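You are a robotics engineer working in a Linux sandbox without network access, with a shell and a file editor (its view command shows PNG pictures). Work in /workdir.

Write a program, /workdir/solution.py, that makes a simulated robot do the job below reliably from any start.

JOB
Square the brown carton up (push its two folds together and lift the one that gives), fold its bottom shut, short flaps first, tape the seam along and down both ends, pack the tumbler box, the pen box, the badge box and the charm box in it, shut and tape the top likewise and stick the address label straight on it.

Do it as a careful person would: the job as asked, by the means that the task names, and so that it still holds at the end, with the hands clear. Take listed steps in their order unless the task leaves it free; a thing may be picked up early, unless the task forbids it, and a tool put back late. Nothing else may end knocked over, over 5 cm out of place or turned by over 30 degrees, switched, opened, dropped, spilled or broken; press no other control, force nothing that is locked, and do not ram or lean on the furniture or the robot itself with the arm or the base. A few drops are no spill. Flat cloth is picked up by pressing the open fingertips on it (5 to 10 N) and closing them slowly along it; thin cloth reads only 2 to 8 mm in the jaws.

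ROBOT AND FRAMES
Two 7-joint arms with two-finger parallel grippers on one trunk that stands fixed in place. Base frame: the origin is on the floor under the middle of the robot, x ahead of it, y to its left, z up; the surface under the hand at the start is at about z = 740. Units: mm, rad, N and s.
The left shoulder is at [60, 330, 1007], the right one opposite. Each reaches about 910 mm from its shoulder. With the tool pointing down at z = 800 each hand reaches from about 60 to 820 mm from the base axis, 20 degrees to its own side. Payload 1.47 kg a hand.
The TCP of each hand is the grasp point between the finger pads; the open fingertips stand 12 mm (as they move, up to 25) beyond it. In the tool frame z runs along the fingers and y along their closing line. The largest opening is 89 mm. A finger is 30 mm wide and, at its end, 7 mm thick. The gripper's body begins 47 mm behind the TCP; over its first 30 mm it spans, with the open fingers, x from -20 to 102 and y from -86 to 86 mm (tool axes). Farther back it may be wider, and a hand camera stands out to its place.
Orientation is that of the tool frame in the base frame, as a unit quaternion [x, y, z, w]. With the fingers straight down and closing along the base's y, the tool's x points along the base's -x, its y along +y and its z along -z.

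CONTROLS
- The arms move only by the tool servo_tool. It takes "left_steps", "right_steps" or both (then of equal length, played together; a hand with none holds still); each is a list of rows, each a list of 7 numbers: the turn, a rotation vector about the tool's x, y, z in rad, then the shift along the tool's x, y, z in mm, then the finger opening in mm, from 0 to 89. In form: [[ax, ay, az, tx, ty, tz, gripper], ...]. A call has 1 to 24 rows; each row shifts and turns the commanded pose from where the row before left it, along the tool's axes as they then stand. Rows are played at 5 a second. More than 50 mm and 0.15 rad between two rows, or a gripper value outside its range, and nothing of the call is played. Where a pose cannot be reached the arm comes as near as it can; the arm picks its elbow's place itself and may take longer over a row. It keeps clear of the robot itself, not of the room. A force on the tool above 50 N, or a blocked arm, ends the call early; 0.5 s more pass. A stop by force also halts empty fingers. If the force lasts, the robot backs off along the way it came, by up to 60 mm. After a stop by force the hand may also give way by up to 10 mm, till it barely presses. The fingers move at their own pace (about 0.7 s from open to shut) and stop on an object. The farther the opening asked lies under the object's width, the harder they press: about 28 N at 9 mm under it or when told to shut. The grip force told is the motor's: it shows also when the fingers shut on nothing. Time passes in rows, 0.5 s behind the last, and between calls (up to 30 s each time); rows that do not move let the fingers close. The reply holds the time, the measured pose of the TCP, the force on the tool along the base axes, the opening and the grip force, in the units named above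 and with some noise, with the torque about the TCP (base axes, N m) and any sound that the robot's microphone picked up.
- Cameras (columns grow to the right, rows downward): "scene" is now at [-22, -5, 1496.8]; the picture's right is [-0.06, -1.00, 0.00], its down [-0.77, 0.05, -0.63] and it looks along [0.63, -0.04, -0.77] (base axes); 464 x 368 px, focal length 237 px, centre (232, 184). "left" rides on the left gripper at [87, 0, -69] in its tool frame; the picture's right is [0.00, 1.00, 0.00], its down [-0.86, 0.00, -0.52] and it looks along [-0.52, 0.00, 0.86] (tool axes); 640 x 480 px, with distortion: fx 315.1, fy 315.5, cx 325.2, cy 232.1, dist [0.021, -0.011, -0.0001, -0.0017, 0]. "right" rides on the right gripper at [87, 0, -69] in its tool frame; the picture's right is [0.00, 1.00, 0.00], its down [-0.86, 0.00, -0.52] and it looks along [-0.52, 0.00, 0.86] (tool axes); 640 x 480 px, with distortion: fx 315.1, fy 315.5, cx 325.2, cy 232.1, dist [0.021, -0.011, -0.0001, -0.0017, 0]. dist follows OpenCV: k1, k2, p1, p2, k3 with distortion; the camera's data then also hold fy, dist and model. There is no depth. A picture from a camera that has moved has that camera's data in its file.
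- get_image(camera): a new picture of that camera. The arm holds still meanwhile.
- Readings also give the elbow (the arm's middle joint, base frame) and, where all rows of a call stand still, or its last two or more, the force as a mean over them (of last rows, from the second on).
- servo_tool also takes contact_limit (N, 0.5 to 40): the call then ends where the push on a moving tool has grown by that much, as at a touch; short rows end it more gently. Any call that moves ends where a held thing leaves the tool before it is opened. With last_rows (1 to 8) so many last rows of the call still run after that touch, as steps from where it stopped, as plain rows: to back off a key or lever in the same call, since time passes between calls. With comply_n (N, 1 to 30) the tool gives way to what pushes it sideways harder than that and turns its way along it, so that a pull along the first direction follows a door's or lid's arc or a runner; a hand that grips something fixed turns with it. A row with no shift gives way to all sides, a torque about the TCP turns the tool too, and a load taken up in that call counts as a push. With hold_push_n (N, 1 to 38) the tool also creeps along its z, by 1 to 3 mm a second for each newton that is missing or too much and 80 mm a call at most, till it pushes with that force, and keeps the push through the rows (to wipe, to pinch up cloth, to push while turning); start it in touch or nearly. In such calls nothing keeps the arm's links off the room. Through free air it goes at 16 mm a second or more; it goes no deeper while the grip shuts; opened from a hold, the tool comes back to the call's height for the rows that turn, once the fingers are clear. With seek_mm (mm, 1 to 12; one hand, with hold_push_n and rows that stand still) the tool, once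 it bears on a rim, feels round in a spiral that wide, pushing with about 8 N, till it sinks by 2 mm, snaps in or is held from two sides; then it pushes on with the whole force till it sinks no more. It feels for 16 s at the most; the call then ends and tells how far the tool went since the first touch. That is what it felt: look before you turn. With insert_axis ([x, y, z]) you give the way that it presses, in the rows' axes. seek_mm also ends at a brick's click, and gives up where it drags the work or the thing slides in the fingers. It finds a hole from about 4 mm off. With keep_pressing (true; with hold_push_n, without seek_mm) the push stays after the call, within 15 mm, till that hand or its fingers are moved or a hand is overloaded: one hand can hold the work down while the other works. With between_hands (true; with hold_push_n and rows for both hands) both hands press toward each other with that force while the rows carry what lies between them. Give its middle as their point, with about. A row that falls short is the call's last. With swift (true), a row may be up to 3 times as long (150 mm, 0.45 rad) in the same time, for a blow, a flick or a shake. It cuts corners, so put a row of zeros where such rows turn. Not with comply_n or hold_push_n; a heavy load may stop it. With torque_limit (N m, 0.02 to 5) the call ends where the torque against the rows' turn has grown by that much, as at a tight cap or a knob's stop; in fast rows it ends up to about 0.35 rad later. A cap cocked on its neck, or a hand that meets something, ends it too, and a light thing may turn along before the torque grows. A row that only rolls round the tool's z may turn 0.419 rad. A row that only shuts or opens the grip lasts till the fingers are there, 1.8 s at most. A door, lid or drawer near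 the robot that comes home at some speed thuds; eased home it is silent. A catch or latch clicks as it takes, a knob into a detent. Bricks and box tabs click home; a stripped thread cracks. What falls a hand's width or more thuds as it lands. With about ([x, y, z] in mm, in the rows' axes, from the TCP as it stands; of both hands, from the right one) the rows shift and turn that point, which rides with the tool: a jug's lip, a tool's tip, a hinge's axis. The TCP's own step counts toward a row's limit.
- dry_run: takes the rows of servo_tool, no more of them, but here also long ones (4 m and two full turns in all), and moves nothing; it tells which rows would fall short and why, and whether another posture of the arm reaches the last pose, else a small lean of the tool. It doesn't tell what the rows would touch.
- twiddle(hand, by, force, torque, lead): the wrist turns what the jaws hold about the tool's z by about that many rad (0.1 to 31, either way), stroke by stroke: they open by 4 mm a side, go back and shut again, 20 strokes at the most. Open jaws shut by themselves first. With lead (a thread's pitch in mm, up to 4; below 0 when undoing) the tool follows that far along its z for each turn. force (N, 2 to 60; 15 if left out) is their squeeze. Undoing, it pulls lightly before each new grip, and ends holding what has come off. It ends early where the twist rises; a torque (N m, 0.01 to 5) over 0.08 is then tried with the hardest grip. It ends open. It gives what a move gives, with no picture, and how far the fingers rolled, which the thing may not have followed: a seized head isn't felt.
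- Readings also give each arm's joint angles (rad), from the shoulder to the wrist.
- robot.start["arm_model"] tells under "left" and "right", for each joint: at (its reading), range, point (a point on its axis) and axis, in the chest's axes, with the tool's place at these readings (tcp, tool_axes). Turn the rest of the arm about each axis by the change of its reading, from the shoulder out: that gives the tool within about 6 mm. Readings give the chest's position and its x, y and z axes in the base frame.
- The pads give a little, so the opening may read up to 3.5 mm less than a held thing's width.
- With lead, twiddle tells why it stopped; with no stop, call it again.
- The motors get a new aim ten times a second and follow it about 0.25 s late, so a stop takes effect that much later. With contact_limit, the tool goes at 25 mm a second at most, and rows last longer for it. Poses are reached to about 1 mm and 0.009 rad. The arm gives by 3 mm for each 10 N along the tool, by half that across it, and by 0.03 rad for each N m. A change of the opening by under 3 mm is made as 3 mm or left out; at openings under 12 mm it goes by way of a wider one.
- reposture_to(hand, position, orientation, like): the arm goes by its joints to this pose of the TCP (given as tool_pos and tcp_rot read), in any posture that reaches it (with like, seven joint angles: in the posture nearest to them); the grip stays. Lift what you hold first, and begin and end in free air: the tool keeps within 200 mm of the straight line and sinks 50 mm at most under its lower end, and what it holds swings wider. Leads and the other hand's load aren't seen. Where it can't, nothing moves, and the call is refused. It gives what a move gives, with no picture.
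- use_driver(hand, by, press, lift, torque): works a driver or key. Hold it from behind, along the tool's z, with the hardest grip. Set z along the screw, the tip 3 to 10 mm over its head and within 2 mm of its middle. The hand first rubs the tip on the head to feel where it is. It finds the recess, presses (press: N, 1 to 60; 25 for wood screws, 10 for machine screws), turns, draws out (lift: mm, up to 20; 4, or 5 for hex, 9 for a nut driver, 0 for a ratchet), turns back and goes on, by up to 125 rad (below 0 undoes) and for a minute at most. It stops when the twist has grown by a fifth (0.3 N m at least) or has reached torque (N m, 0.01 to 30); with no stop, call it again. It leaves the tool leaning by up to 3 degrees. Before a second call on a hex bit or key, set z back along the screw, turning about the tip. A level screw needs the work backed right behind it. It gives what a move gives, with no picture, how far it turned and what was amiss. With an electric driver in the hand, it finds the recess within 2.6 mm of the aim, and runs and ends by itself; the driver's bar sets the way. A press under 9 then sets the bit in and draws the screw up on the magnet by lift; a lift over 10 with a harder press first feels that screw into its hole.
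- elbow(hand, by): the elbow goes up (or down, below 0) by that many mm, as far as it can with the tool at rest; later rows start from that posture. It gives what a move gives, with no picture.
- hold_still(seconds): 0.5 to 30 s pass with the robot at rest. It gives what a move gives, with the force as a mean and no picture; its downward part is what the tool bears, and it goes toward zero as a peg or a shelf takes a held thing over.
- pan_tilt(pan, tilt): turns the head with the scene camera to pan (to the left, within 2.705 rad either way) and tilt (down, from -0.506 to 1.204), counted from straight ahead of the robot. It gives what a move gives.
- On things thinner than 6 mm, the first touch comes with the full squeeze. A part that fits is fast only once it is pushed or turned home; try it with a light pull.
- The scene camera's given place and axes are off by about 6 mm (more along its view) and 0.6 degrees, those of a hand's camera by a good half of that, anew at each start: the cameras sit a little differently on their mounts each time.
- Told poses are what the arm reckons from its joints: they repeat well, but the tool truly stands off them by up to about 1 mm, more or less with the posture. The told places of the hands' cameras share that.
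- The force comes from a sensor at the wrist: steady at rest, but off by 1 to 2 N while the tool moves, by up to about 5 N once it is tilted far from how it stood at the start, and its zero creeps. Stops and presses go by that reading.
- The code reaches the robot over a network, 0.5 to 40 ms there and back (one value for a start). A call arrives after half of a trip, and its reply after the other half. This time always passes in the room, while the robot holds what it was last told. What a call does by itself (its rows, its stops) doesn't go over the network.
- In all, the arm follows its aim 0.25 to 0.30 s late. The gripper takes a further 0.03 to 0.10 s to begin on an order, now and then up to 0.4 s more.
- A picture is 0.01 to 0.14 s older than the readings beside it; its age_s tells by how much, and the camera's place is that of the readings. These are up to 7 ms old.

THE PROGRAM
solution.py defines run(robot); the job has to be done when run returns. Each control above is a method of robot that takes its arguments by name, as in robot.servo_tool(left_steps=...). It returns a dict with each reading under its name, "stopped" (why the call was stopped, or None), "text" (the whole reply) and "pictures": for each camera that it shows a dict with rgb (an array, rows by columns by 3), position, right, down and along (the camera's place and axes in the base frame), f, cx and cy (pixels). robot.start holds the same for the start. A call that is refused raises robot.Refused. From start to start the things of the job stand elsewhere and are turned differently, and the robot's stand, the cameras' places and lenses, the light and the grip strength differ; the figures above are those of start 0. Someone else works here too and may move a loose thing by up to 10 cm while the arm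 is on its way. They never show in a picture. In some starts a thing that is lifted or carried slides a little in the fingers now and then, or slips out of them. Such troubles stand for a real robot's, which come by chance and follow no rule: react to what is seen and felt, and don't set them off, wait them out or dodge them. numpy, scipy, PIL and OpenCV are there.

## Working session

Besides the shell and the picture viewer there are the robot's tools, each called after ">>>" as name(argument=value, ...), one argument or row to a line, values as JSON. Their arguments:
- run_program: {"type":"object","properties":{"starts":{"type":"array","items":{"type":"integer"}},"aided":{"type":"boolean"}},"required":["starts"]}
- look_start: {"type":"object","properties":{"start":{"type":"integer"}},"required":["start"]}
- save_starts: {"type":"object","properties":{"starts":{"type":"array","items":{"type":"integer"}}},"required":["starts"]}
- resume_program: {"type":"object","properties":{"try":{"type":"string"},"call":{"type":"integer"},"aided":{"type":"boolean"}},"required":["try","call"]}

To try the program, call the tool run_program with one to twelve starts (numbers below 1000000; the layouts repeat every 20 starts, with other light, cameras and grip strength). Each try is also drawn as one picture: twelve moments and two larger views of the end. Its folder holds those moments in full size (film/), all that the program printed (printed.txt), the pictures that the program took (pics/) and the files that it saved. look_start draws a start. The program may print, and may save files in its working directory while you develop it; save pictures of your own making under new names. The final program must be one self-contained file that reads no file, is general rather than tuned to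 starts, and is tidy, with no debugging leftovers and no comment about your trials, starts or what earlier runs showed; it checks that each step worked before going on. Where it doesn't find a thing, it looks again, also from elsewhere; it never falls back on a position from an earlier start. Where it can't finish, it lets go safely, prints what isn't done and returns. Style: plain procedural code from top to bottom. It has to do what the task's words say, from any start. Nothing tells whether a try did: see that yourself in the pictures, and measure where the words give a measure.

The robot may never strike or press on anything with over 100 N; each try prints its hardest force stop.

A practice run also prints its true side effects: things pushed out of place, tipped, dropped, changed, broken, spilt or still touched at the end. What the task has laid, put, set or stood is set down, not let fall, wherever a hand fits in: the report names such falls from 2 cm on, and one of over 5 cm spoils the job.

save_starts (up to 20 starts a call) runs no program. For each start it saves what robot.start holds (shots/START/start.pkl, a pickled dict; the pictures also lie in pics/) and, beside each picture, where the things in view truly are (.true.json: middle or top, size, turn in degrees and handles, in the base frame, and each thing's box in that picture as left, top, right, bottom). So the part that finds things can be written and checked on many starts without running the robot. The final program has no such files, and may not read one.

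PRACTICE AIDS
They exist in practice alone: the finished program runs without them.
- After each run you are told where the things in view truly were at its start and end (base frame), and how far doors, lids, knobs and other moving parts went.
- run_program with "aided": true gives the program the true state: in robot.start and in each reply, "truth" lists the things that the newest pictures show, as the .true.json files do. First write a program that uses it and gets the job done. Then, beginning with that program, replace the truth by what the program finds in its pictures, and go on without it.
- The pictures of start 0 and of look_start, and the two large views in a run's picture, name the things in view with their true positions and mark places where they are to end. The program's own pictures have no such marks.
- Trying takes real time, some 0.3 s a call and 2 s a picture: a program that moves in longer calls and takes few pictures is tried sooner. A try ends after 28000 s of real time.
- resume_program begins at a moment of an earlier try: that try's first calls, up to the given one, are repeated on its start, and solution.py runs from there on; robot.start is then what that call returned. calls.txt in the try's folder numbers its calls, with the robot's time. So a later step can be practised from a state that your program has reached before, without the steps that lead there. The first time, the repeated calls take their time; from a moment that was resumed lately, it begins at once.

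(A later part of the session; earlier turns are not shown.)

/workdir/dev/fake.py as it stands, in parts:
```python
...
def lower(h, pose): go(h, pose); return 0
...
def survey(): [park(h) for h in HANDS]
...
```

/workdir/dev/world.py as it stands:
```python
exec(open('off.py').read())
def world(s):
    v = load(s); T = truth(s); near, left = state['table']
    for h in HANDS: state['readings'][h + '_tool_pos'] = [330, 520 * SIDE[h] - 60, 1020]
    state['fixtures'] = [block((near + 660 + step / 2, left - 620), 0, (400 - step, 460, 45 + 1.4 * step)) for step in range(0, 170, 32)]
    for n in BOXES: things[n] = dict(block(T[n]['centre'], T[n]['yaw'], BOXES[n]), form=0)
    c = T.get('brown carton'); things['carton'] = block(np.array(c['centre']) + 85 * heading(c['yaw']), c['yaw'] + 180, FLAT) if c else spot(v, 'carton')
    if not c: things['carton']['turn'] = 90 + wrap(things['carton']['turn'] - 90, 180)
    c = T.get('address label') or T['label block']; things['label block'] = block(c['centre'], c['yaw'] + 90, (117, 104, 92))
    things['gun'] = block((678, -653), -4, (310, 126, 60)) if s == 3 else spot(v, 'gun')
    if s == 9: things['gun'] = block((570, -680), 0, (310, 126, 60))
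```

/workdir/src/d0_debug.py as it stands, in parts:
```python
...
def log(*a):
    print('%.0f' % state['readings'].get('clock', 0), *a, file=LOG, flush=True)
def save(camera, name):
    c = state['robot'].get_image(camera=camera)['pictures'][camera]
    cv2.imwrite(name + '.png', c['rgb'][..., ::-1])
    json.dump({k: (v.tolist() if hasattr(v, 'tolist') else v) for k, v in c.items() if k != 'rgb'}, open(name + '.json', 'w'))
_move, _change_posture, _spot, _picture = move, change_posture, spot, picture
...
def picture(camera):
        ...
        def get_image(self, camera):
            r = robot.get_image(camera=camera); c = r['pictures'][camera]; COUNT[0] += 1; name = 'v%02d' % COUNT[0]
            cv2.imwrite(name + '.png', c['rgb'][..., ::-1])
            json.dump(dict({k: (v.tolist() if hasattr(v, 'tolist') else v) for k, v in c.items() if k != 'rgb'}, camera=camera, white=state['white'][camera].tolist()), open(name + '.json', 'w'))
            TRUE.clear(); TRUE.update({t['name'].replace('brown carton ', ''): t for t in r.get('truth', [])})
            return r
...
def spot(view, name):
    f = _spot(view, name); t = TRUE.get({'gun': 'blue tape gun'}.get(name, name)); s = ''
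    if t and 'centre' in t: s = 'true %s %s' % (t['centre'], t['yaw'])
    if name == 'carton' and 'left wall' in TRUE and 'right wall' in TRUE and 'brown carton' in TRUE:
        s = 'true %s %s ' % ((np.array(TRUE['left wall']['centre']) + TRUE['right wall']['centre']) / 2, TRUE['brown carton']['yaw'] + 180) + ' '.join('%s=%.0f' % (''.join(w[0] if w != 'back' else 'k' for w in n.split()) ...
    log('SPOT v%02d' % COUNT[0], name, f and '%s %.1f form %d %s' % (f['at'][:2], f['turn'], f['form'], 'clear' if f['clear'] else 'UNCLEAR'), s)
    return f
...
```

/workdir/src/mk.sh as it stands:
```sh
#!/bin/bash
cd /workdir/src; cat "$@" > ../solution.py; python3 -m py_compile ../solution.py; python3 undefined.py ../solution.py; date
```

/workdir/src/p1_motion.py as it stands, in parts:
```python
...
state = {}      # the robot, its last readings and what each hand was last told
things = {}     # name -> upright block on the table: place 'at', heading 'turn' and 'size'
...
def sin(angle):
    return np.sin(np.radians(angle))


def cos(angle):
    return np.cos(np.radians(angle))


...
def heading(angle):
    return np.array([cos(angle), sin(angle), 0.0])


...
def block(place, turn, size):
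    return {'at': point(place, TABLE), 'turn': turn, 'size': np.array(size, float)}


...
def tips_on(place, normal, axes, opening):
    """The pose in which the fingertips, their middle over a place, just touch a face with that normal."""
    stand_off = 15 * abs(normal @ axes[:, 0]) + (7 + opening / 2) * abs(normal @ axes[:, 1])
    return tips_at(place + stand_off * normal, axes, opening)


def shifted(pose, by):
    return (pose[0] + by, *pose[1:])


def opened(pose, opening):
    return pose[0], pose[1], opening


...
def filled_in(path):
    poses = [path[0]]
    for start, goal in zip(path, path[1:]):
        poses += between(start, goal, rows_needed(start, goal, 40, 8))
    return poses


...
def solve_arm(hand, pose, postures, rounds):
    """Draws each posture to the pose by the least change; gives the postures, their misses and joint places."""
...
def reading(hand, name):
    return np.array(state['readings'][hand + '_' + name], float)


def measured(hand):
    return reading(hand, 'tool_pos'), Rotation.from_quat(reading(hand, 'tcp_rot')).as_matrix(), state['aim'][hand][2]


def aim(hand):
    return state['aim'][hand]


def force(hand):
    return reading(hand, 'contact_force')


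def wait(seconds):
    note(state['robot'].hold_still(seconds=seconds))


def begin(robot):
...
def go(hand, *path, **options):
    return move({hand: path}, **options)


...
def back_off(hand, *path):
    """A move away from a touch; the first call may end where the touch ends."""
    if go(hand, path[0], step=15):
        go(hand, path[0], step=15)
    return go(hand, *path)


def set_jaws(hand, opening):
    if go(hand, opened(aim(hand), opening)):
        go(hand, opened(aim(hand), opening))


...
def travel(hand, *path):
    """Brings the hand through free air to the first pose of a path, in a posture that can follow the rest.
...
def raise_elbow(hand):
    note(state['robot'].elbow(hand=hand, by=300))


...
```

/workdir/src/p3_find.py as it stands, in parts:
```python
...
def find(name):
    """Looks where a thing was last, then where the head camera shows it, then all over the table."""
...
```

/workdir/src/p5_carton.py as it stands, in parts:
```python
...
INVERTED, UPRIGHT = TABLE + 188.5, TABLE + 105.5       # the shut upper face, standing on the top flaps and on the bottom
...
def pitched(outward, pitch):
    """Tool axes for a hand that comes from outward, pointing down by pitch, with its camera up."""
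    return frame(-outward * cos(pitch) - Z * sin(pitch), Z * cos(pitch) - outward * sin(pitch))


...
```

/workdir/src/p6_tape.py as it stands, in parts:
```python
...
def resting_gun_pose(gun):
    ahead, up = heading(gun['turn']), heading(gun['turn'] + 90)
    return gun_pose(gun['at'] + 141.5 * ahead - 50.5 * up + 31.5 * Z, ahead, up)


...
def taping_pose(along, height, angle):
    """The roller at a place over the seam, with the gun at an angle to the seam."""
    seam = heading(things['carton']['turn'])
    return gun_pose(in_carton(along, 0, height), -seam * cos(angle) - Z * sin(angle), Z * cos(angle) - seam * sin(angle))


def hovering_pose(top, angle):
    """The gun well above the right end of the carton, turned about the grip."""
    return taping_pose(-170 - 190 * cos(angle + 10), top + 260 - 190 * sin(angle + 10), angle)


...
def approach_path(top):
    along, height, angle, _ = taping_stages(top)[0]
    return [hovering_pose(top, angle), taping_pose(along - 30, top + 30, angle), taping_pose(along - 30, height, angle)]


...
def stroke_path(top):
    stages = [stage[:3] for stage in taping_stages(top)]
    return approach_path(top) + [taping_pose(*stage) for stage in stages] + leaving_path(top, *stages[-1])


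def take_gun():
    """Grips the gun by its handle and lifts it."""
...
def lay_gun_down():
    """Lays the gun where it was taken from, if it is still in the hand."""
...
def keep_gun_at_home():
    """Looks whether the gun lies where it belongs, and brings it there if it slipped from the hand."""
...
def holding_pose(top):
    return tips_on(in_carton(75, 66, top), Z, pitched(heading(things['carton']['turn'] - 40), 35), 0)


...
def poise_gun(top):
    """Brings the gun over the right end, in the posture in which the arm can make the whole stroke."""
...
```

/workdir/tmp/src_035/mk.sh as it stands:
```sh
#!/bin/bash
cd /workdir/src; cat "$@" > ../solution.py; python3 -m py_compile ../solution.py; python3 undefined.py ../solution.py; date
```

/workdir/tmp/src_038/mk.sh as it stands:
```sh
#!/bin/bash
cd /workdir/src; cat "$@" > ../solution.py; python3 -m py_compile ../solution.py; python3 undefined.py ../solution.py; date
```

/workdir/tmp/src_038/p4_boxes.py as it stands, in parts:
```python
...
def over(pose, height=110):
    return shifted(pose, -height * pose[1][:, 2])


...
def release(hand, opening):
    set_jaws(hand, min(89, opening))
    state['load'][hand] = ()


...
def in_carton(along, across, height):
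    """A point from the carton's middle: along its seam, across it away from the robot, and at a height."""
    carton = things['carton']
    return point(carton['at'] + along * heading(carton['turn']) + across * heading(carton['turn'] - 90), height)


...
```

```bash
cd /workdir; cat > dev/r6.py <<'EOF'
def joints(h='right'): return reading(h, 'joint angles').round(2).tolist(), reading(h, 'elbow').round().tolist()
def where(tag):
    for camera in ('scene', 'right'):
        t = {t['name']: t for t in state['robot'].get_image(camera=camera).get('truth', [])}.get('blue tape gun')
        if t:
            place, axes, _ = measured('right'); c, h = (t['centre'] - place) @ axes, (np.array(t['handles'][0]) - place) @ axes
            a = np.degrees(np.arctan2(c[2] - h[2], h[0] - c[0]))
            log(tag, 'centre', c, 'handle', h, 'tilt %.1f along %.1f perp %.1f' % (a, h[0] * cos(a) - h[2] * sin(a), h[0] * sin(a) + h[2] * cos(a)), force('right'), reading('right', 'finger_force')); return
    log(tag, 'unseen')
def run(robot):
    global GUN_TILT
    begin(robot); survey()
    for tilt, ahead in ((34, 0), (42, 0), (38, 6), (38, -6)):
        GUN_TILT = tilt; tag = '%d_%d' % (tilt, ahead)
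        find('gun'); gun = things.pop('gun'); rest = shifted(resting_gun_pose(gun), ahead * heading(gun['turn'])); ready = opened(over(rest), 56)
        log(travel('right', ready, rest)); log('ready', spot(picture('right'), 'gun'))
        go('right', opened(over(rest, 40), 56), step=25); go('right', opened(rest, 56), contact_limit=8); set_jaws('right', 0); where('b' + tag); save('right', 'b' + tag)
        go('right', shifted(rest, 50 * Z), step=8); go('right', shifted(rest, 120 * Z)); wait(1); where('c' + tag); save('right', 'c' + tag)
        go('right', shifted(rest, 60 * Z)); lower('right', rest); release('right', 56); back_off('right', over(aim('right'))); things['gun'] = gun
    GUN_TILT = 38; top = UPRIGHT
    things['carton'] = block((510, -220), 120, (247, 177, 105)); seam = heading(120)
    path = [tips_on(in_carton(70, 0, top + height), Z, pitched(seam, pitch), 76) for height, pitch in ((85, 60), (0, 60), (-5, 48), (-8, 35))]
    log(travel('left', *path, holding_pose(top), shifted(holding_pose(top), 120 * Z)), go('left', *path[1:]), joints('left'))
    raise_elbow('left'); log(joints('left'))
    take_gun(); poise_gun(top); log(joints()); where('hover'); save('scene', 'hover')
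    path = stroke_path(top)
    for a, b in ((1, 4), (4, 8), (8, 13), (13, 15), (15, 18), (18, 22), (22, 24)):
        if a == 13: go('left', holding_pose(top))
        r = _move({'right': path[a:b]}, step=20, twist=5); log('  ', b, *joints(), force('right') - state['tare'], r or '')
        if b == 22: save('scene', 'end'); where('end')
    go('right', taping_pose(45, top + 110, 36), hovering_pose(top, 60)); log(joints())
    lay_gun_down(); keep_gun_at_home()
EOF
cd src; ./mk.sh p[1-8]_*.py d0_debug.py ../dev/r6.py
```

```text
undefined Spy line 1708
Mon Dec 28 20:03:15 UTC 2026
```

>>> run_program(
  starts=[3,2],
  aided=true,
)

```text
start 3: the program ran to its end; ended at 244 s after 131 calls; force stops 0; side effects: none; picture: runs/041_start3/film.png
truly, at the start (base frame, mm): brown carton middle [521.0, -339.0, 742.0], turned -9.0 degrees; tumbler box middle [607.0, 193.0, 768.0], turned 175.0 degrees; brown carton inside top [514.0, -383.0, 828.0], turned -9.0 degrees; pen box middle [525.0, -36.0, 752.0], turned -20.0 degrees; badge box middle [538.0, 88.0, 755.0], turned 104.0 degrees; charm box middle [678.0, -153.0, 752.0], turned -145.0 degrees; address label middle [705.0, 17.0, 830.0], turned -108.0 degrees; brown carton left bottom flap middle [472.0, -423.0, 749.0], turned to 0.0 degrees (shut 90.0, open 0.0); brown carton left wall middle [486.0, -334.0, 749.0], turned to 2.0 degrees (shut 90.0, open 0.0); brown carton front bottom flap middle [506.0, -432.0, 742.0], turned to 0.0 degrees (shut 90.0, open 0.0); brown carton left top flap middle [500.0, -245.0, 749.0], turned to 0.0 degrees (shut 90.0, open 0.0); label block middle [705.0, 17.0, 785.0], turned -108.0 degrees; brown carton front top flap middle [536.0, -247.0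, 742.0], turned to 0.0 degrees (shut 90.0, open 0.0); brown carton back bottom flap middle [674.0, -459.0, 752.0], turned to 0.0 degrees (shut 90.0, open 0.0); brown carton back wall middle [689.0, -366.0, 752.0], turned to 178.0 degrees (shut 90.0, open 0.0); brown carton back top flap middle [703.0, -273.0, 752.0], turned to 0.0 degrees (shut 90.0, open 0.0)
truly, at the end (base frame, mm): brown carton middle [521.0, -339.0, 742.0], turned -9.0 degrees; tumbler box middle [607.0, 193.0, 768.0], turned 175.0 degrees; brown carton inside top [514.0, -383.0, 828.0], turned -9.0 degrees; pen box middle [525.0, -36.0, 752.0], turned -20.0 degrees; badge box middle [538.0, 88.0, 755.0], turned 104.0 degrees; charm box middle [678.0, -153.0, 752.0], turned -145.0 degrees; address label middle [705.0, 17.0, 830.0], turned -108.0 degrees; brown carton left top flap middle [500.0, -245.0, 749.0], turned to 0.0 degrees (shut 90.0, open 0.0); brown carton front top flap middle [536.0, -247.0, 742.0], turned to 0.0 degrees (shut 90.0, open 0.0); label block middle [705.0, 17.0, 785.0], turned -108.0 degrees; brown carton left wall middle [486.0, -334.0, 749.0], turned to 2.0 degrees (shut 90.0, open 0.0); brown carton back top flap middle [703.0, -273.0, 752.0], turned to 0.0 degrees (shut 90.0, open 0.0); blue tape gun middle [688.0, -675.0, 769.0], turned -3.0 degrees; brown carton right top flap middle [738.0, -283.0, 745.0], turned to -0.0 degrees (shut 90.0, open 0.0); brown carton back wall middle [689.0, -366.0, 752.0], turned to 178.0 degrees (shut 90.0, open 0.0); brown carton back bottom flap middle [674.0, -459.0, 752.0], turned to 0.0 degrees (shut 90.0, open 0.0)
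truly, parts that move: brown carton left bottom flap turns from 90 (shut) to 0 (open) degrees: 0 at the start, 0 to 0 on the way, 0 at the end; brown carton left wall turns from 90 (shut) to 0 (open) degrees: 2 at the start, 2 to 2 on the way, 2 at the end; brown carton front bottom flap turns from 90 (shut) to 0 (open) degrees: 0 at the start, 0 to 0 on the way, 0 at the end; brown carton left top flap turns from 90 (shut) to 0 (open) degrees: 0 at the start, 0 to 0 on the way, 0 at the end; brown carton front top flap turns from 90 (shut) to 0 (open) degrees: 0 at the start, 0 to 0 on the way, 0 at the end; brown carton back bottom flap turns from 90 (shut) to 0 (open) degrees: 0 at the start, 0 to 0 on the way, 0 at the end; brown carton back wall turns from 90 (shut) to 0 (open) degrees: 178 at the start, 178 to 178 on the way, 178 at the end; brown carton back top flap turns from 90 (shut) to 0 (open) degrees: 0 at the start, 0 to 0 on the way, 0 at the end

start 2: the program ran to its end; ended at 243 s after 141 calls; force stops 0; side effects: none; picture: runs/041_start2/film.png
truly, at the start (base frame, mm): brown carton middle [377.0, -146.0, 742.0], turned -80.0 degrees; tumbler box middle [634.0, 247.0, 768.0], turned 172.0 degrees; brown carton inside top [334.0, -154.0, 828.0], turned -80.0 degrees; pen box middle [684.0, 108.0, 752.0], turned 92.0 degrees; badge box middle [381.0, 69.0, 755.0], turned -114.0 degrees; charm box middle [569.0, -4.0, 752.0], turned -94.0 degrees; address label middle [569.0, 124.0, 830.0], turned -101.0 degrees; label block middle [569.0, 124.0, 785.0], turned -101.0 degrees; brown carton back wall middle [407.0, -313.0, 752.0], turned to 178.0 degrees (shut 90.0, open 0.0); brown carton left wall middle [371.0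, -112.0, 749.0], turned to 2.0 degrees (shut 90.0, open 0.0); brown carton left top flap middle [460.0, -96.0, 749.0], turned to 0.0 degrees (shut 90.0, open 0.0); brown carton back top flap middle [499.0, -297.0, 752.0], turned to 0.0 degrees (shut 90.0, open 0.0); brown carton front top flap middle [470.0, -130.0, 742.0], turned to 0.0 degrees (shut 90.0, open 0.0); brown carton back bottom flap middle [314.0, -330.0, 752.0], turned to 0.0 degrees (shut 90.0, open 0.0); brown carton front bottom flap middle [285.0, -162.0, 742.0], turned to 0.0 degrees (shut 90.0, open 0.0); brown carton left bottom flap middle [283.0, -127.0, 749.0], turned to 0.0 degrees (shut 90.0, open 0.0)
truly, at the end (base frame, mm): tumbler box middle [634.0, 247.0, 768.0], turned 172.0 degrees; brown carton inside top [334.0, -154.0, 828.0], turned -80.0 degrees; pen box middle [684.0, 108.0, 752.0], turned 92.0 degrees; badge box middle [381.0, 69.0, 755.0], turned -114.0 degrees; charm box middle [569.0, -4.0, 752.0], turned -94.0 degrees; address label middle [569.0, 124.0, 830.0], turned -101.0 degrees; brown carton left top flap middle [460.0, -96.0, 749.0], turned to 0.0 degrees (shut 90.0, open 0.0); brown carton front top flap middle [470.0, -130.0, 742.0], turned to 0.0 degrees (shut 90.0, open 0.0); brown carton left wall middle [371.0, -112.0, 749.0], turned to 2.0 degrees (shut 90.0, open 0.0); brown carton back top flap middle [499.0, -297.0, 752.0], turned to 0.0 degrees (shut 90.0, open 0.0); leaflet middle [747.0, -208.0, 873.0], turned -85.0 degrees; label block middle [569.0, 124.0, 785.0], turned -101.0 degrees; brown carton right top flap middle [502.0, -332.0, 745.0], turned to -0.0 degrees (shut 90.0, open 0.0); blue tape gun middle [550.0, -548.0, 769.0], turned -4.0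 degrees; brown carton back wall middle [407.0, -313.0, 752.0], turned to 178.0 degrees (shut 90.0, open 0.0); brown carton left bottom flap middle [283.0, -127.0, 749.0], turned to 0.0 degrees (shut 90.0, open 0.0)
truly, parts that move: brown carton back wall turns from 90 (shut) to 0 (open) degrees: 178 at the start, 178 to 178 on the way, 178 at the end; brown carton left wall turns from 90 (shut) to 0 (open) degrees: 2 at the start, 2 to 2 on the way, 2 at the end; brown carton left top flap turns from 90 (shut) to 0 (open) degrees: 0 at the start, 0 to 0 on the way, 0 at the end; brown carton back top flap turns from 90 (shut) to 0 (open) degrees: 0 at the start, 0 to 0 on the way, 0 at the end; brown carton front top flap turns from 90 (shut) to 0 (open) degrees: 0 at the start, 0 to 0 on the way, 0 at the end; brown carton back bottom flap turns from 90 (shut) to 0 (open) degrees: 0 at the start, 0 to 0 on the way, 0 at the end; brown carton front bottom flap turns from 90 (shut) to 0 (open) degrees: 0 at the start, 0 to 0 on the way, 0 at the end; brown carton left bottom flap turns from 90 (shut) to 0 (open) degrees: 0 at the start, 0 to 0 on the way, 0 at the end
```

```bash
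cd /workdir; for s in 3 2; do echo start $s; sed -n '/find_flat\|survey/,$p' runs/041_start$s/log.txt | grep -v "back_off\|set_jaws<rel\|== \|travel<look" | cut -c1-170 | tail -n +9 | grep -v "run<<module> r.*w55.9  $" ; cat runs/041_start$s/printed.txt; done
```

```text
start 3
11 SPOT v01 badge box [539.4  88.9] 103.6 form 1 clear true [538.0, 88.0, 755.0] 104.0
11 SPOT v01 charm box [ 688.3 -152.8] 34.2 form 0 UNCLEAR true [678.0, -153.0, 752.0] -145.0
16 SPOT v02 gun [ 679.1 -653.2] 355.8 form 0 clear true [679.0, -649.0, 769.0] -5.0
18 SPOT v03 carton [ 601.8 -354.5] -9.0 form 0 clear 
23 SPOT v04 label block [710.2  12.3] -17.9 form 0 clear true [705.0, 17.0, 785.0] -108.0
26 SPOT v05 tumbler box [614.3 188.6] -6.1 form 0 clear true [607.0, 193.0, 768.0] 175.0
26 SPOT v05 pen box [531.4 -38.2] -19.5 form 0 clear true [525.0, -36.0, 752.0] -20.0
26 SPOT v05 badge box [544.8  84.9] 14.6 form 0 clear true [538.0, 88.0, 755.0] 104.0
26 SPOT v05 charm box [ 683.7 -154.6] 34.9 form 0 clear true [678.0, -153.0, 752.0] -145.0
30 SPOT v06 gun [ 679.5 -654. ] -4.0 form 0 clear true [679.0, -649.0, 769.0] -5.0
36 travel<run r [ 572 -665  864] F[ 0.1 -0.3 -0.2] w55.9  
36 None
36 SPOT v07 gun [ 678.1 -649.7] -4.6 form 0 clear true [679.0, -649.0, 769.0] -5.0
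36 ready {'at': array([ 678.1, -649.7,  740. ]), 'turn': np.float64(-4.577715194442685), 'size': array([310., 126.,  60.]), 'form': 0, 'clear': np.True_}
42 set_jaws<run r [ 634 -668  774] F[0.7 1.5 2.1] w22.1  
42 b34_0 centre [-34.1  17.   28.6] handle [ 42.9  -1.2 -23.5] tilt 34.1 along 48.7 perp 4.6 [0.7 1.5 2.1] 20.2
44 run<<module> r [ 633 -669  823] F[ 0.1 -0.4 -4.4] w22.1  
46 run<<module> r [ 634 -668  893] F[-0.2 -0.2 -4.4] w22.1  
48 c34_0 centre [-32.9  16.5  33.3] handle [ 36.8  -0.1 -28.1] tilt 41.4 along 46.2 perp 3.2 [-0.1 -0.1 -4.4] 20.0
48 run<<module> r [ 634 -669  833] F[-0.1 -0.1 -4. ] w22.1  
51 lower<run r [ 634 -669  786] F[ 0.8 -0.1 -1.1] w22.1  
54 lower<run r [ 634 -669  774] F[ 0.7 -0.4 -1.8] w22.1  STOP stopped in row 11 (right hand): the force on the tool changed by as much as was asked; the commanded pose no
54    -> lower 1.1
64 SPOT v08 gun [ 680.  -659.2] -3.4 form 0 clear true [681.0, -656.0, 769.0] -4.0
70 travel<run r [ 562 -668  854] F[ 0.  -0.3 -0.2] w55.9  
70 None
70 SPOT v09 gun [ 678.  -656.4] -3.8 form 0 clear true [681.0, -656.0, 769.0] -4.0
70 ready {'at': array([ 678. , -656.4,  740. ]), 'turn': np.float64(-3.8147626620355695), 'size': array([310., 126.,  60.]), 'form': 0, 'clear': np.True_}
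75 set_jaws<run r [ 634 -673  773] F[0.7 0.1 0.2] w22.1  
75 b42_0 centre [-32.3  16.3  33. ] handle [ 37.8   0.1 -28.4] tilt 41.2 along 47.2 perp 3.5 [0.7 0.1 0.2] 19.4
78 run<<module> r [ 635 -673  822] F[ 0.1 -0.2 -4.4] w22.1  
79 run<<module> r [ 636 -673  893] F[-0.1 -0.1 -4.5] w22.1  
81 c42_0 centre [-31.8  16.4  35.2] handle [ 35.    0.1 -29.9] tilt 44.3 along 46.0 perp 3.0 [-0.1 -0.1 -4.4] 19.5
82 run<<module> r [ 636 -673  832] F[-0.1 -0.2 -4.3] w22.1  
84 lower<run r [ 635 -673  784] F[ 0.1 -0.2 -4.2] w22.1  
87 lower<run r [ 635 -673  774] F[ 0.5  0.  -2.4] w22.1  STOP stopped in row 10 (right hand): the force on the tool changed by as much as was asked; the commanded pose no
87    -> lower 1.6
97 SPOT v10 gun [ 681.1 -664.6] -2.7 form 0 clear true [682.0, -659.0, 769.0] -4.0
102 travel<run r [ 574 -676  860] F[ 0.1 -0.1 -0.1] w55.9  
102 None
102 SPOT v11 gun [ 681.5 -661.6] -3.4 form 0 clear true [682.0, -659.0, 769.0] -4.0
102 ready {'at': array([ 681.5, -661.6,  740. ]), 'turn': np.float64(-3.4474858078517556), 'size': array([310., 126.,  60.]), 'form': 0, 'clear': np.True_}
105 run<<module> r [ 616 -678  804] F[ 0.  -0.1 -0.1] w55.7  
108 set_jaws<run r [ 640 -679  772] F[0.  0.9 0.1] w22.1  
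108 b38_6 centre [-33.9  17.2  29.9] handle [ 40.5  -1.  -26.4] tilt 37.2 along 48.2 perp 3.4 [0.  0.9 0.1] 19.7
111 run<<module> r [ 641 -679  822] F[-0.1  0.  -4.3] w22.1  
112 run<<module> r [ 642 -679  892] F[ 0.  -0.4 -4.6] w22.1  
114 c38_6 centre [-33.2  16.7  34.4] handle [ 34.9   0.2 -30.2] tilt 43.5 along 46.1 perp 2.1 [ 0.1 -0.2 -4.2] 19.6
115 run<<module> r [ 641 -679  832] F[-0.2 -0.2 -3.7] w22.1  
117 lower<run r [ 641 -680  786] F[ 0.2  0.1 -1.2] w22.1  
120 lower<run r [ 640 -680  772] F[ 0.1 -0.2 -1.6] w22.1  STOP stopped in row 12 (right hand): the force on the tool changed by as much as was asked; the commanded pose n
120    -> lower -0.1
129 SPOT v12 gun [ 685.9 -669.9] -2.3 form 0 clear true [687.0, -666.0, 769.0] -3.0
135 travel<run r [ 567 -681  859] F[ 0.2 -0.1  0.1] w55.9  
135 None
135 SPOT v13 gun [ 685.6 -667.3] -2.7 form 0 clear true [687.0, -666.0, 769.0] -3.0
135 ready {'at': array([ 685.6, -667.3,  740. ]), 'turn': np.float64(-2.6845332754446414), 'size': array([310., 126.,  60.]), 'form': 0, 'clear': np.True_}
141 set_jaws<run r [ 634 -684  772] F[-0.3  1.4  0.9] w22.1  
141 b38_-6 centre [-39.3  17.2  34.3] handle [ 35.   -0.5 -22.3] tilt 37.3 along 41.3 perp 3.4 [-0.3  1.4  0.9] 19.9
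143 run<<module> r [ 634 -683  821] F[ 0.1 -0.1 -4.1] w22.1  
144 run<<module> r [ 635 -682  891] F[ 0.  -0.2 -4.6] w22.1  
146 c38_-6 centre [-37.9  16.9  38. ] handle [ 30.3  -0.4 -26.5] tilt 43.4 along 40.2 perp 1.5 [-0.2 -0.1 -4.1] 19.6
147 run<<module> r [ 634 -684  832] F[-0.2  0.1 -4.1] w22.1  
149 lower<run r [ 635 -685  786] F[ 0.2 -0.5 -1.6] w22.1  
152 lower<run r [ 633 -684  772] F[-0.1 -0.6 -1. ] w22.1  STOP stopped in row 12 (right hand): the force on the tool changed by as much as was asked; the commanded pose n
152    -> lower -0.3
160 travel<run l [ 470 -152  953] F[-0.9  1.3 -0.4] w76.1  
162 run<<module> l [ 468 -148  860] F[-1.6  2.7 -1.4] w76.1  
162 None None ([-0.01, 0.81, 1.03, 2.23, 0.43, -0.59, -1.02], [291.0, 288.0, 1190.0])
163 ([0.27, 0.61, 0.57, 2.26, -0.08, -0.55, -0.35], [248.0, 248.0, 1223.0])
168 SPOT v14 gun [ 685.4 -674.6] -2.3 form 0 clear true [687.0, -670.0, 769.0] -3.0
174 travel<take_gun r [ 572 -687  860] F[ 0.1 -0.2  0.1] w55.7  
174 SPOT v15 gun [ 684.9 -672. ] -2.7 form 0 clear true [687.0, -670.0, 769.0] -3.0
176 take_gun<run r [ 615 -689  804] F[ 0.3 -0.4  0.3] w55.7  
178 take_gun<run r [ 639 -689  772] F[ 0.2 -0.2  0.2] w55.7  
180 set_jaws<take_gun r [ 639 -689  772] F[0.  0.4 0.7] w22.1  
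182 take_gun<run r [ 640 -688  822] F[ 0.  -0.2 -4.1] w22.1 g20  
186 poise_gun<run r [ 456 -566 1023] F[ 0.3 -0.2 -4. ] w22.1 g20  
191 poise_gun<run r [ 594 -368 1106] F[ 0.6 -1.1 -3.7] w22.1 g20  
192 ([1.4, -1.03, -1.39, 2.01, 0.12, 0.81, -0.27], [70.0, -582.0, 1166.0])
192 hover centre [-34.3  17.7  35.5] handle [ 34.2   0.3 -28.8] tilt 43.2 along 44.6 perp 2.4 [ 0.5 -0.9 -3.7] 19.6
196    4 [1.7, -1.36, -1.83, 1.61, -0.07, 0.92, -0.59] [146.0, -611.0, 1054.0] [-0.3  0.1 -0.1] 
199    8 [1.36, -0.92, -1.48, 2.18, -0.23, 0.5, -0.54] [64.0, -566.0, 1188.0] [-0.6 -0.2 -0.3] 
202    13 [0.91, -0.63, -0.84, 2.66, -0.36, 0.11, -0.23] [1.0, -468.0, 1264.0] [-0.1  0.5 -0.5] 
204 run<<module> l [ 533 -102  872] F[-0.9  1.3  0.7] w0.0  
206    15 [0.35, -0.55, -0.08, 2.77, -0.54, -0.02, 0.15] [-42.0, -371.0, 1284.0] [ 0.   0.5 -0.4] 
208    18 [-0.13, -0.79, 0.9, 2.72, -0.6, 0.14, 0.58] [-119.0, -265.0, 1236.0] [-0.1  0.7 -0.3] 
212    22 [0.84, 0.52, 0.62, 2.29, -1.68, 1.7, 1.3] [158.0, -175.0, 1241.0] [-0.2  0.7 -0.4] 
212 end centre [-34.7  18.1  36.4] handle [ 33.6   0.6 -28.1] tilt 43.3 along 43.7 perp 2.6 [ 0.3 -0.2 -4.1] 20.4
214    24 [0.79, 0.16, 0.7, 2.26, -1.52, 1.58, 0.98] [96.0, -245.0, 1290.0] [-0.2  0.5 -0.8] 
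218 run<<module> r [ 595 -368 1106] F[ 0.2  0.  -4.3] w22.1 g20  
218 ([0.94, -0.56, -1.06, 2.38, -0.93, 0.13, -0.22], [18.0, -466.0, 1269.0])
227 change_posture<change_posture r [ 639 -690 1002] F[ 0.4 -0.2 -3.5] w22.1 g20  
227 POSTURE right [ 0.9 -0.6 -1.1  2.4 -0.9  0.1 -0.2] [-0.3  0.4 -0.3  1.7  0.8  0.7  2. ] 
229 lay_gun_down<run r [ 640 -690  834] F[ 0.6  0.  -4. ] w22.1 g19  
232 lower<lay_gun_down r [ 640 -689  787] F[ 0.7 -0.2 -3.1] w22.1 g20  
234 lower<lay_gun_down r [ 640 -690  773] F[ 0.5 -0.3 -1.8] w22.1 g19  STOP stopped in row 12 (right hand): the force on the tool changed by as much as was asked; the com
234    -> lower 0.5
244 SPOT v16 gun [ 687.4 -679.3] -2.3 form 0 clear true [688.0, -675.0, 769.0] -3.0
start 2
8 SPOT v01 charm box [557.7   9.7] 83.7 form 1 clear true [569.0, -4.0, 752.0] -94.0
12 SPOT v02 gun [ 538.7 -528.3] -4.8 form 0 clear true [536.0, -523.0, 769.0] -5.0
16 SPOT v03 carton [ 392.2 -234.7] 100.8 form 0 clear 
19 SPOT v04 label block [572.5 127.1] 169.9 form 0 clear true [569.0, 124.0, 785.0] -101.0
22 SPOT v05 tumbler box [640.4 250.7] -8.8 form 0 clear true [634.0, 247.0, 768.0] 172.0
22 SPOT v05 pen box [689.7 109.6] 91.3 form 0 UNCLEAR true [684.0, 108.0, 752.0] 92.0
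22 SPOT v06 pen box None true [684.0, 108.0, 752.0] 92.0
24 SPOT v07 pen box [686.8 109.8] 91.1 form 0 clear true [684.0, 108.0, 752.0] 92.0
27 SPOT v08 pen box [687.2 111.8] 91.1 form 0 clear true [684.0, 108.0, 752.0] 92.0
27 SPOT v08 badge box [383.3  72.6] 66.0 form 0 clear true [381.0, 69.0, 755.0] -114.0
27 SPOT v08 charm box [572.6  -2.9] 85.1 form 0 clear true [569.0, -4.0, 752.0] -94.0
31 SPOT v09 gun [ 537.7 -528.8] -4.8 form 0 clear true [536.0, -523.0, 769.0] -5.0
38 change_posture<change_posture r [ 430 -536  865] F[ 0.5 -0.2  0.2] w56.2  
38 POSTURE right [ 0.2 -0.4 -0.6  2.3 -0.3  0.8  0.3] [ 1.1 -0.5 -1.5  2.4  2.4 -0.3  0.2] 
38 None
38 SPOT v10 gun [ 526.  -524.4] 355.1 form 0 UNCLEAR true [536.0, -523.0, 769.0] -5.0
38 ready {'at': array([ 526. , -524.4,  740. ]), 'turn': np.float64(355.0550079513736), 'size': array([310., 126.,  60.]), 'form': 0, 'clear': np.False_}
40 run<<module> r [ 469 -540  806] F[-0.4  0.   0. ] w56.2  
42 run<<module> r [ 491 -541  773] F[-0.5 -0.6  0.6] w56.2  
44 set_jaws<run r [ 491 -542  774] F[0.1 0.5 0.9] w21.8  
44 b34_0 centre [-33.7  17.2  28.5] handle [ 43.8   0.5 -24.5] tilt 34.3 along 50.0 perp 4.5 [0.1 0.5 0.9] 25.8
46 run<<module> r [ 491 -542  823] F[-0.1 -0.2 -4.6] w21.8  
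47 run<<module> r [ 490 -541  893] F[ 0.   0.  -4.4] w21.8  
48 c34_0 centre [-33.5  16.9  29.8] handle [ 42.4   0.3 -25.7] tilt 36.2 along 49.4 perp 4.3 [-0.3  0.  -4.1] 25.8
49 run<<module> r [ 491 -542  834] F[ 0.3  0.3 -4. ] w21.8  
52 lower<run r [ 491 -541  785] F[-0.3 -0.1 -4. ] w21.8  
54 lower<run r [ 491 -542  775] F[-0.3  0.  -2.3] w21.8  STOP stopped in row 10 (right hand): the force on the tool changed by as much as was asked; the commanded pose no
54    -> lower 2.4
64 SPOT v11 gun [ 538.8 -534.2] -4.2 form 0 clear true [536.0, -529.0, 769.0] -5.0
69 travel<run r [ 420 -541  854] F[ 0.1 -0.2 -0.1] w55.8  
69 None
69 SPOT v12 gun [ 532.5 -530.8] 355.2 form 0 clear true [536.0, -529.0, 769.0] -5.0
69 ready {'at': array([ 532.5, -530.8,  740. ]), 'turn': np.float64(355.24574608447534), 'size': array([310., 126.,  60.]), 'form': 0, 'clear': np.True_}
72 run<<module> r [ 467 -546  802] F[ 0.1 -0.1  0. ] w55.8  
74 run<<module> r [ 492 -547  772] F[-0.6 -0.8 -0.5] w55.8  
75 set_jaws<run r [ 493 -547  772] F[-0.6  1.4  2.1] w21.8  
75 b42_0 centre [-32.2  17.2  32.5] handle [ 38.1   0.1 -29.9] tilt 41.6 along 48.3 perp 2.9 [-0.6  1.4  2.1] 25.7
78 run<<module> r [ 493 -546  822] F[ 0.8 -0.4 -4.1] w21.8  
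79 run<<module> r [ 494 -547  892] F[ 0.2  0.  -4.4] w21.8  
81 c42_0 centre [-32.3  17.3  33.1] handle [ 37.4   0.2 -30. ] tilt 42.2 along 47.8 perp 2.8 [ 0.1  0.1 -4.3] 25.9
82 run<<module> r [ 494 -547  832] F[ 0.3  0.3 -3.9] w21.8  
84 lower<run r [ 492 -547  783] F[ 0.3  0.  -4.2] w21.8  
87 lower<run r [ 493 -547  772] F[-0.4  0.  -2.8] w21.8  STOP stopped in row 11 (right hand): the force on the tool changed by as much as was asked; the commanded pose no
87    -> lower -0.4
97 SPOT v13 gun [ 543.2 -538.2] -3.8 form 0 clear true [541.0, -533.0, 769.0] -4.0
103 travel<run r [ 435 -548  859] F[-0.1  0.4  0.2] w55.8  
103 None
103 SPOT v14 gun [ 531.7 -533.9] -3.8 form 0 UNCLEAR true [541.0, -533.0, 769.0] -4.0
103 ready {'at': array([ 531.7, -533.9,  740. ]), 'turn': np.float64(-3.814762662035571), 'size': array([310., 126.,  60.]), 'form': 0, 'clear': np.False_}
105 run<<module> r [ 478 -550  804] F[0.3 0.2 0.1] w55.8  
107 run<<module> r [ 502 -551  772] F[-0.8  0.1  1.1] w55.8  
108 set_jaws<run r [ 502 -551  773] F[0.  1.4 2.1] w21.8  
108 b38_6 centre [-34.3  17.2  31.1] handle [ 40.3   0.2 -26.1] tilt 37.5 along 47.9 perp 3.8 [0.  1.4 2.1] 25.8
111 run<<module> r [ 501 -552  823] F[ 0.2  0.  -4.7] w21.8  
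112 run<<module> r [ 503 -551  892] F[-0.3 -0.1 -4.2] w21.8  
114 c38_6 centre [-34.5  17.5  31.1] handle [ 38.2   0.1 -26.9] tilt 38.6 along 46.7 perp 2.8 [-0.1  0.  -4. ] 25.5
115 run<<module> r [ 502 -552  832] F[-0.1  0.5 -3.3] w21.8  
118 lower<run r [ 502 -552  784] F[ 0.6 -0.3 -4.1] w21.8  
120 lower<run r [ 502 -552  773] F[ 0.4 -0.2 -2.2] w21.8  STOP stopped in row 11 (right hand): the force on the tool changed by as much as was asked; the commanded pose n
120    -> lower 0.7
130 SPOT v15 gun [ 551.6 -543. ] -3.4 form 0 clear true [549.0, -538.0, 769.0] -4.0
136 travel<run r [ 431 -552  860] F[-0.3  0.5 -0.2] w55.8  
136 None
136 SPOT v16 gun [ 545.6 -540.9] -4.0 form 0 clear true [549.0, -538.0, 769.0] -4.0
136 ready {'at': array([ 545.6, -540.9,  740. ]), 'turn': np.float64(-4.019700207157091), 'size': array([310., 126.,  60.]), 'form': 0, 'clear': np.True_}
138 run<<module> r [ 474 -555  805] F[-0.1 -0.3 -0.1] w55.8  
141 run<<module> r [ 498 -557  773] F[-0.2 -0.4 -0.2] w55.8  
142 set_jaws<run r [ 498 -556  773] F[-0.1 -0.1 -0.2] w21.8  
142 b38_-6 centre [-37.3  18.3  33.2] handle [ 36.6  -0.1 -23.4] tilt 37.4 along 43.3 perp 3.7 [-0.1 -0.1 -0.2] 25.8
144 run<<module> r [ 499 -556  824] F[ 0.6 -0.1 -3.6] w21.8  
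145 run<<module> r [ 499 -557  892] F[ 0.  -0.5 -4.3] w21.8  
147 c38_-6 centre [-36.9  17.2  36.6] handle [ 32.1  -0.3 -26.4] tilt 42.4 along 41.5 perp 2.2 [ 0.2  0.1 -4. ] 25.9
148 run<<module> r [ 498 -556  833] F[ 0.1 -0.3 -3.6] w21.8  
150 lower<run r [ 498 -556  786] F[ 0.2  0.5 -1.4] w21.8  
153 lower<run r [ 497 -556  773] F[-0.1  0.1 -1.6] w21.8  STOP stopped in row 11 (right hand): the force on the tool changed by as much as was asked; the commanded pose n
153    -> lower 0.3
160 travel<run l [ 470 -153  953] F[ 0.9 -0.5  1.9] w76.0  
162 run<<module> l [ 468 -148  860] F[ 1.4 -0.5  3.2] w76.0  
162 None None ([0.54, 0.55, 0.21, 2.24, -0.37, -0.58, 0.03], [223.0, 219.0, 1230.0])
163 ([0.54, 0.55, 0.21, 2.24, -0.37, -0.58, 0.03], [223.0, 219.0, 1230.0])
168 SPOT v17 gun [ 551.2 -547.4] 357.0 form 0 clear 
175 travel<take_gun r [ 440 -558  860] F[0.3 0.1 0.3] w55.8  
175 SPOT v18 gun [ 539.2 -544.3] -3.3 form 0 UNCLEAR true [548.0, -542.0, 769.0] -4.0
177 take_gun<run r [ 482 -561  804] F[0.  0.2 0. ] w55.8  
180 take_gun<run r [ 506 -562  772] F[-0.7 -0.4  0.8] w55.8  
181 set_jaws<take_gun r [ 506 -561  772] F[-0.3  1.8  3.3] w21.8  
183 take_gun<run r [ 506 -561  822] F[ 0.5 -0.4 -3.9] w21.8 g26  
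185 poise_gun<run r [ 457 -565 1021] F[ 0.1 -0.2 -4. ] w21.8 g26  
193 poise_gun<run r [ 594 -368 1104] F[-0.3 -0.3 -3.5] w21.8 g26  
194 ([1.4, -1.01, -1.4, 2.01, 0.13, 0.82, -0.28], [69.0, -579.0, 1170.0])
194 hover centre [-35.1  18.4  31.3] handle [ 37.9   0.6 -26.2] tilt 38.2 along 46.0 perp 2.9 [-0.2  0.  -3.7] 26.0
198    4 [1.69, -1.35, -1.84, 1.62, -0.06, 0.92, -0.59] [145.0, -611.0, 1057.0] [-0.1 -0.1 -0.2] 
201    8 [1.36, -0.91, -1.48, 2.18, -0.22, 0.5, -0.55] [64.0, -564.0, 1191.0] [ 0.1 -0.3  0.3] 
203    13 [0.9, -0.62, -0.83, 2.66, -0.35, 0.1, -0.23] [1.0, -466.0, 1265.0] [-0.2 -0.4 -0.4] 
205 run<<module> l [ 533 -102  872] F[ 1.9 -0.7  2.3] w0.0  
207    15 [0.35, -0.56, -0.07, 2.77, -0.52, -0.0, 0.14] [-42.0, -371.0, 1284.0] [ 0.3 -0.7  0.3] 
210    18 [-0.13, -0.79, 0.9, 2.72, -0.6, 0.15, 0.58] [-118.0, -264.0, 1237.0] [-0.1 -0.4 -0.2] 
214    22 [0.85, 0.52, 0.62, 2.29, -1.67, 1.7, 1.31] [159.0, -173.0, 1239.0] [ 0.   0.1 -0.3] 
214 end centre [-35.8  17.5  30.9] handle [ 38.3  -0.  -27.5] tilt 38.3 along 47.1 perp 2.1 [-0.2  0.1 -4. ] 26.3
216    24 [0.79, 0.17, 0.7, 2.26, -1.52, 1.58, 0.98] [97.0, -244.0, 1289.0] [ 0.1  0.2 -0.6] 
219 run<<module> r [ 596 -369 1104] F[-0.5  1.  -4. ] w21.8 g26  
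219 ([0.96, -0.56, -1.08, 2.38, -0.95, 0.13, -0.2], [19.0, -468.0, 1268.0])
224 travel<lay_gun_down r [ 504 -562  999] F[ 0.2 -0.1 -4.3] w21.8 g26  
226 lay_gun_down<run r [ 503 -563  832] F[ 0.2  0.  -3.9] w21.8 g26  
229 lower<lay_gun_down r [ 503 -563  784] F[ 0.   0.3 -4.1] w21.8 g26  
231 lower<lay_gun_down r [ 502 -563  774] F[-0.2 -0.8 -2.3] w21.8 g26  STOP stopped in row 10 (right hand): the force on the tool changed by as much as was asked; the com
231    -> lower 1.2
237 change_posture<change_posture r [ 438 -559 1011] F[-0.5 -0.2 -0.3] w55.8 g0  
243 change_posture<change_posture r [ 503 -527 1031] F[-0.1 -0.2 -0.1] w88.9 g0  
243 POSTURE right [ 0.7 -1.3 -1.5  2.6 -1.5  0.7 -2.8] [ 0.6 -0.5 -0.9  2.3 -0.5  0.8  0.4] 
243 SPOT v19 gun [ 552.3 -553.5] -2.9 form 0 clear true [550.0, -548.0, 769.0] -4.0
```

```bash
cd /workdir; grep -n -A2 -B2 "reposture" runs/041_start2/calls.txt | sed -n 1,30p | cut -c1-330; cat > dev/h7.py <<'EOF'
exec(open('world.py').read())
np.set_printoptions(precision=2)
world(2); things['carton']=block((510,-220),120,(247,177,105)); top=UPRIGHT
hover=approach_path(top)[0]; entry=shifted(hover,np.array([0,-120,0])); q,miss,j=solve_arm('right',entry,TAPING_POSTURE[None],30); print(q,miss,j[0,3])
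for pose in filled_in([entry,hover]): q,miss,j=solve_arm('right',pose,q,3); print(q,j[0,3])
EOF
cd dev; python3 h7.py
```

```text
18-18 31.3 s servo_tool
19-19 31.4 s get_image
20:20 36.3 s reposture_to
21-21 37.8 s servo_tool
22-22 37.9 s get_image
--
109-109 182.6 s servo_tool
110-110 184.9 s servo_tool
111:111 186.8 s reposture_to
112:112 189.0 s reposture_to
113:113 191.5 s reposture_to
114-114 193.1 s servo_tool
115-115 194.1 s hold_still
--
135-135 235.9 s servo_tool
136-136 237.1 s servo_tool
137:137 241.6 s reposture_to
138-138 242.7 s servo_tool
139-139 242.8 s get_image
[[ 1.5  -1.45 -1.28  1.68 -0.41  1.18 -0.03]] [0.] [  90.02 -621.88 1056.95]
[[ 1.5  -1.45 -1.28  1.68 -0.41  1.18 -0.03]] [  90.02 -621.88 1056.95]
[[ 1.49 -1.45 -1.27  1.78 -0.42  1.1   0.01]] [  86.96 -622.09 1057.49]
[[ 1.49 -1.44 -1.27  1.86 -0.43  1.03  0.04]] [  86.17 -621.87 1059.17]
[[ 1.49 -1.43 -1.28  1.93 -0.44  0.95  0.08]] [  87.52 -621.21 1062.06]
[[ 1.5  -1.42 -1.28  2.   -0.45  0.88  0.12]] [  90.92 -620.05 1066.24]
```

```bash
cd /workdir; cat > dev/h8.py <<'EOF'
exec(open('world.py').read())
np.set_printoptions(precision=2)
world(3); things.pop('gun'); GUN_TILT=43
low,high=state['model']['right']['range'].T
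def trace(q, path):
    Q=[];J=[];M=[]
    for pose in filled_in(path):
        q, miss, j = solve_arm('right', pose, q, 3); Q.append(q); J.append(j); M.append(miss)
    return np.array(Q),np.array(J),np.array(M)
res={}
for wp in ((470,-230),(520,-230),(530,-190),(480,-180),(505,-240)):
    for top in (INVERTED,UPRIGHT):
        things['carton']=block(wp,120,(247,177,top-740)); hover=approach_path(top)[0]
        seeds=np.random.default_rng(0).uniform(-1,1,(400,7))*[0.5,0.6,0.5,0.3,1,0.4,1]+TAPING_POSTURE
        q,miss,j=solve_arm('right',hover,seeds,30); k=(miss<1)&(q[:,5]>0); q,j=q[k],j[k]
        H=(1240,1200,1160,1120,1080,1040,1000); idx=[np.argmin(abs(j[:,3,2]-h)) for h in H]
        Q,J,M=trace(q[idx],stroke_path(top)+[taping_pose(135/3,top+110,36),hovering_pose(top,60)])
        for n,h in enumerate(H):
            mar=np.minimum(Q[:,n]-low,high-Q[:,n]).min(0)
            res.setdefault((top,h),[]).append([abs(j[idx[n],3,2]-h),mar.min(),mar.argmin()+1,Q[:,n,5].min(),np.linalg.norm(J[:,n,3,:2]-[-50,0],axis=1).min(),J[:,n,3,2].min(),abs(np.diff(Q[:,n],axis=0)).max(),*Q[0,n],*Q[-1,n]])
for x,r in sorted(res.items()):
    r=np.array(r); print(x,'dz %.0f margin %.2f J%d j6min %.2f body %.0f elz %.0f jump %.2f'%(r[:,0].max(),r[:,1].min(),r[r[:,1].argmin(),2],r[:,3].min(),r[:,4].min(),r[:,5].min(),r[:,6].max()),r[1,7:14],r[1,14:])
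EOF
cd dev; python3 h8.py
```

```text
(845.5, 1000) dz 0 margin 0.11 J2 j6min 0.94 body 115 elz 916 jump 0.44 [ 1.7  -1.67 -1.11  1.81 -0.77  1.19  0.3 ] [ 1.62 -1.55 -1.01  2.26 -1.78  1.25  0.04]
(845.5, 1040) dz 1 margin 0.25 J2 j6min 0.70 body 137 elz 951 jump 0.19 [ 1.63 -1.52 -1.21  1.83 -0.59  1.09  0.19] [ 1.44 -1.22 -1.12  2.25 -1.6   0.91  0.07]
(845.5, 1080) dz 1 margin 0.38 J2 j6min 0.46 body 173 elz 984 jump 0.19 [ 1.58 -1.37 -1.3   1.85 -0.39  1.02  0.06] [ 1.22 -0.82 -1.17  2.26 -1.31  0.51  0.02]
(845.5, 1120) dz 2 margin 0.37 J4 j6min 0.20 body 217 elz 1014 jump 0.28 [ 1.53 -1.21 -1.37  1.86 -0.18  0.98 -0.08] [ 0.96 -0.52 -1.06  2.32 -0.87  0.23 -0.25]
(845.5, 1160) dz 0 margin 0.32 J2 j6min 0.11 body 146 elz 990 jump 0.73 [ 1.5  -1.05 -1.44  1.86  0.04  0.97 -0.23] [-1.48  1.62  2.16  2.26 -1.82  1.33  0.02]
(845.5, 1200) dz 2 margin 0.31 J4 j6min 0.05 body 118 elz 1064 jump 0.30 [ 1.48 -0.85 -1.53  1.85  0.3   1.   -0.41] [ 0.71 -0.39 -0.81  2.37 -0.36  0.13 -0.62]
(845.5, 1240) dz 11 margin 0.30 J4 j6min 0.02 body 142 elz 1061 jump 0.28 [ 1.49 -0.7  -1.61  1.84  0.49  1.05 -0.53] [ 0.62 -0.36 -0.71  2.38 -0.18  0.11 -0.77]
(928.5, 1000) dz 4 margin 0.00 J1 j6min 0.28 body 154 elz 905 jump 0.46 [ 1.96 -1.73 -0.77  1.62 -0.97  1.46  0.49] [ 1.88 -1.61 -0.75  2.08 -1.8   1.58 -0.04]
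(928.5, 1040) dz 0 margin 0.18 J2 j6min 1.06 body 175 elz 943 jump 0.19 [ 1.81 -1.56 -0.97  1.64 -0.73  1.29  0.37] [ 1.65 -1.36 -0.89  2.08 -1.59  1.27 -0.01]
(928.5, 1080) dz 0 margin 0.35 J2 j6min 0.86 body 199 elz 984 jump 0.19 [ 1.71 -1.4  -1.11  1.66 -0.51  1.19  0.25] [ 1.44 -1.09 -0.99  2.08 -1.37  0.96 -0.04]
(928.5, 1120) dz 1 margin 0.50 J2 j6min 0.66 body 220 elz 1023 jump 0.19 [ 1.63 -1.24 -1.21  1.68 -0.29  1.12  0.11] [ 1.22 -0.81 -1.01  2.11 -1.08  0.67 -0.15]
(928.5, 1160) dz 1 margin 0.55 J4 j6min 0.46 body 243 elz 1055 jump 0.33 [ 1.57 -1.07 -1.31  1.68 -0.06  1.09 -0.04] [ 0.97 -0.59 -0.92  2.15 -0.72  0.48 -0.36]
(928.5, 1200) dz 1 margin 0.37 J2 j6min 0.37 body 199 elz 1014 jump 0.45 [ 1.52 -0.88 -1.41  1.68  0.19  1.1  -0.2 ] [-1.23  1.64  2.42  2.09 -1.83  1.62 -0.05]
(928.5, 1240) dz 7 margin 0.51 J4 j6min 0.32 body 159 elz 1064 jump 0.50 [ 1.49 -0.66 -1.55  1.66  0.48  1.18 -0.39] [ 0.62 -0.43 -0.65  2.19 -0.24  0.37 -0.7 ]
```

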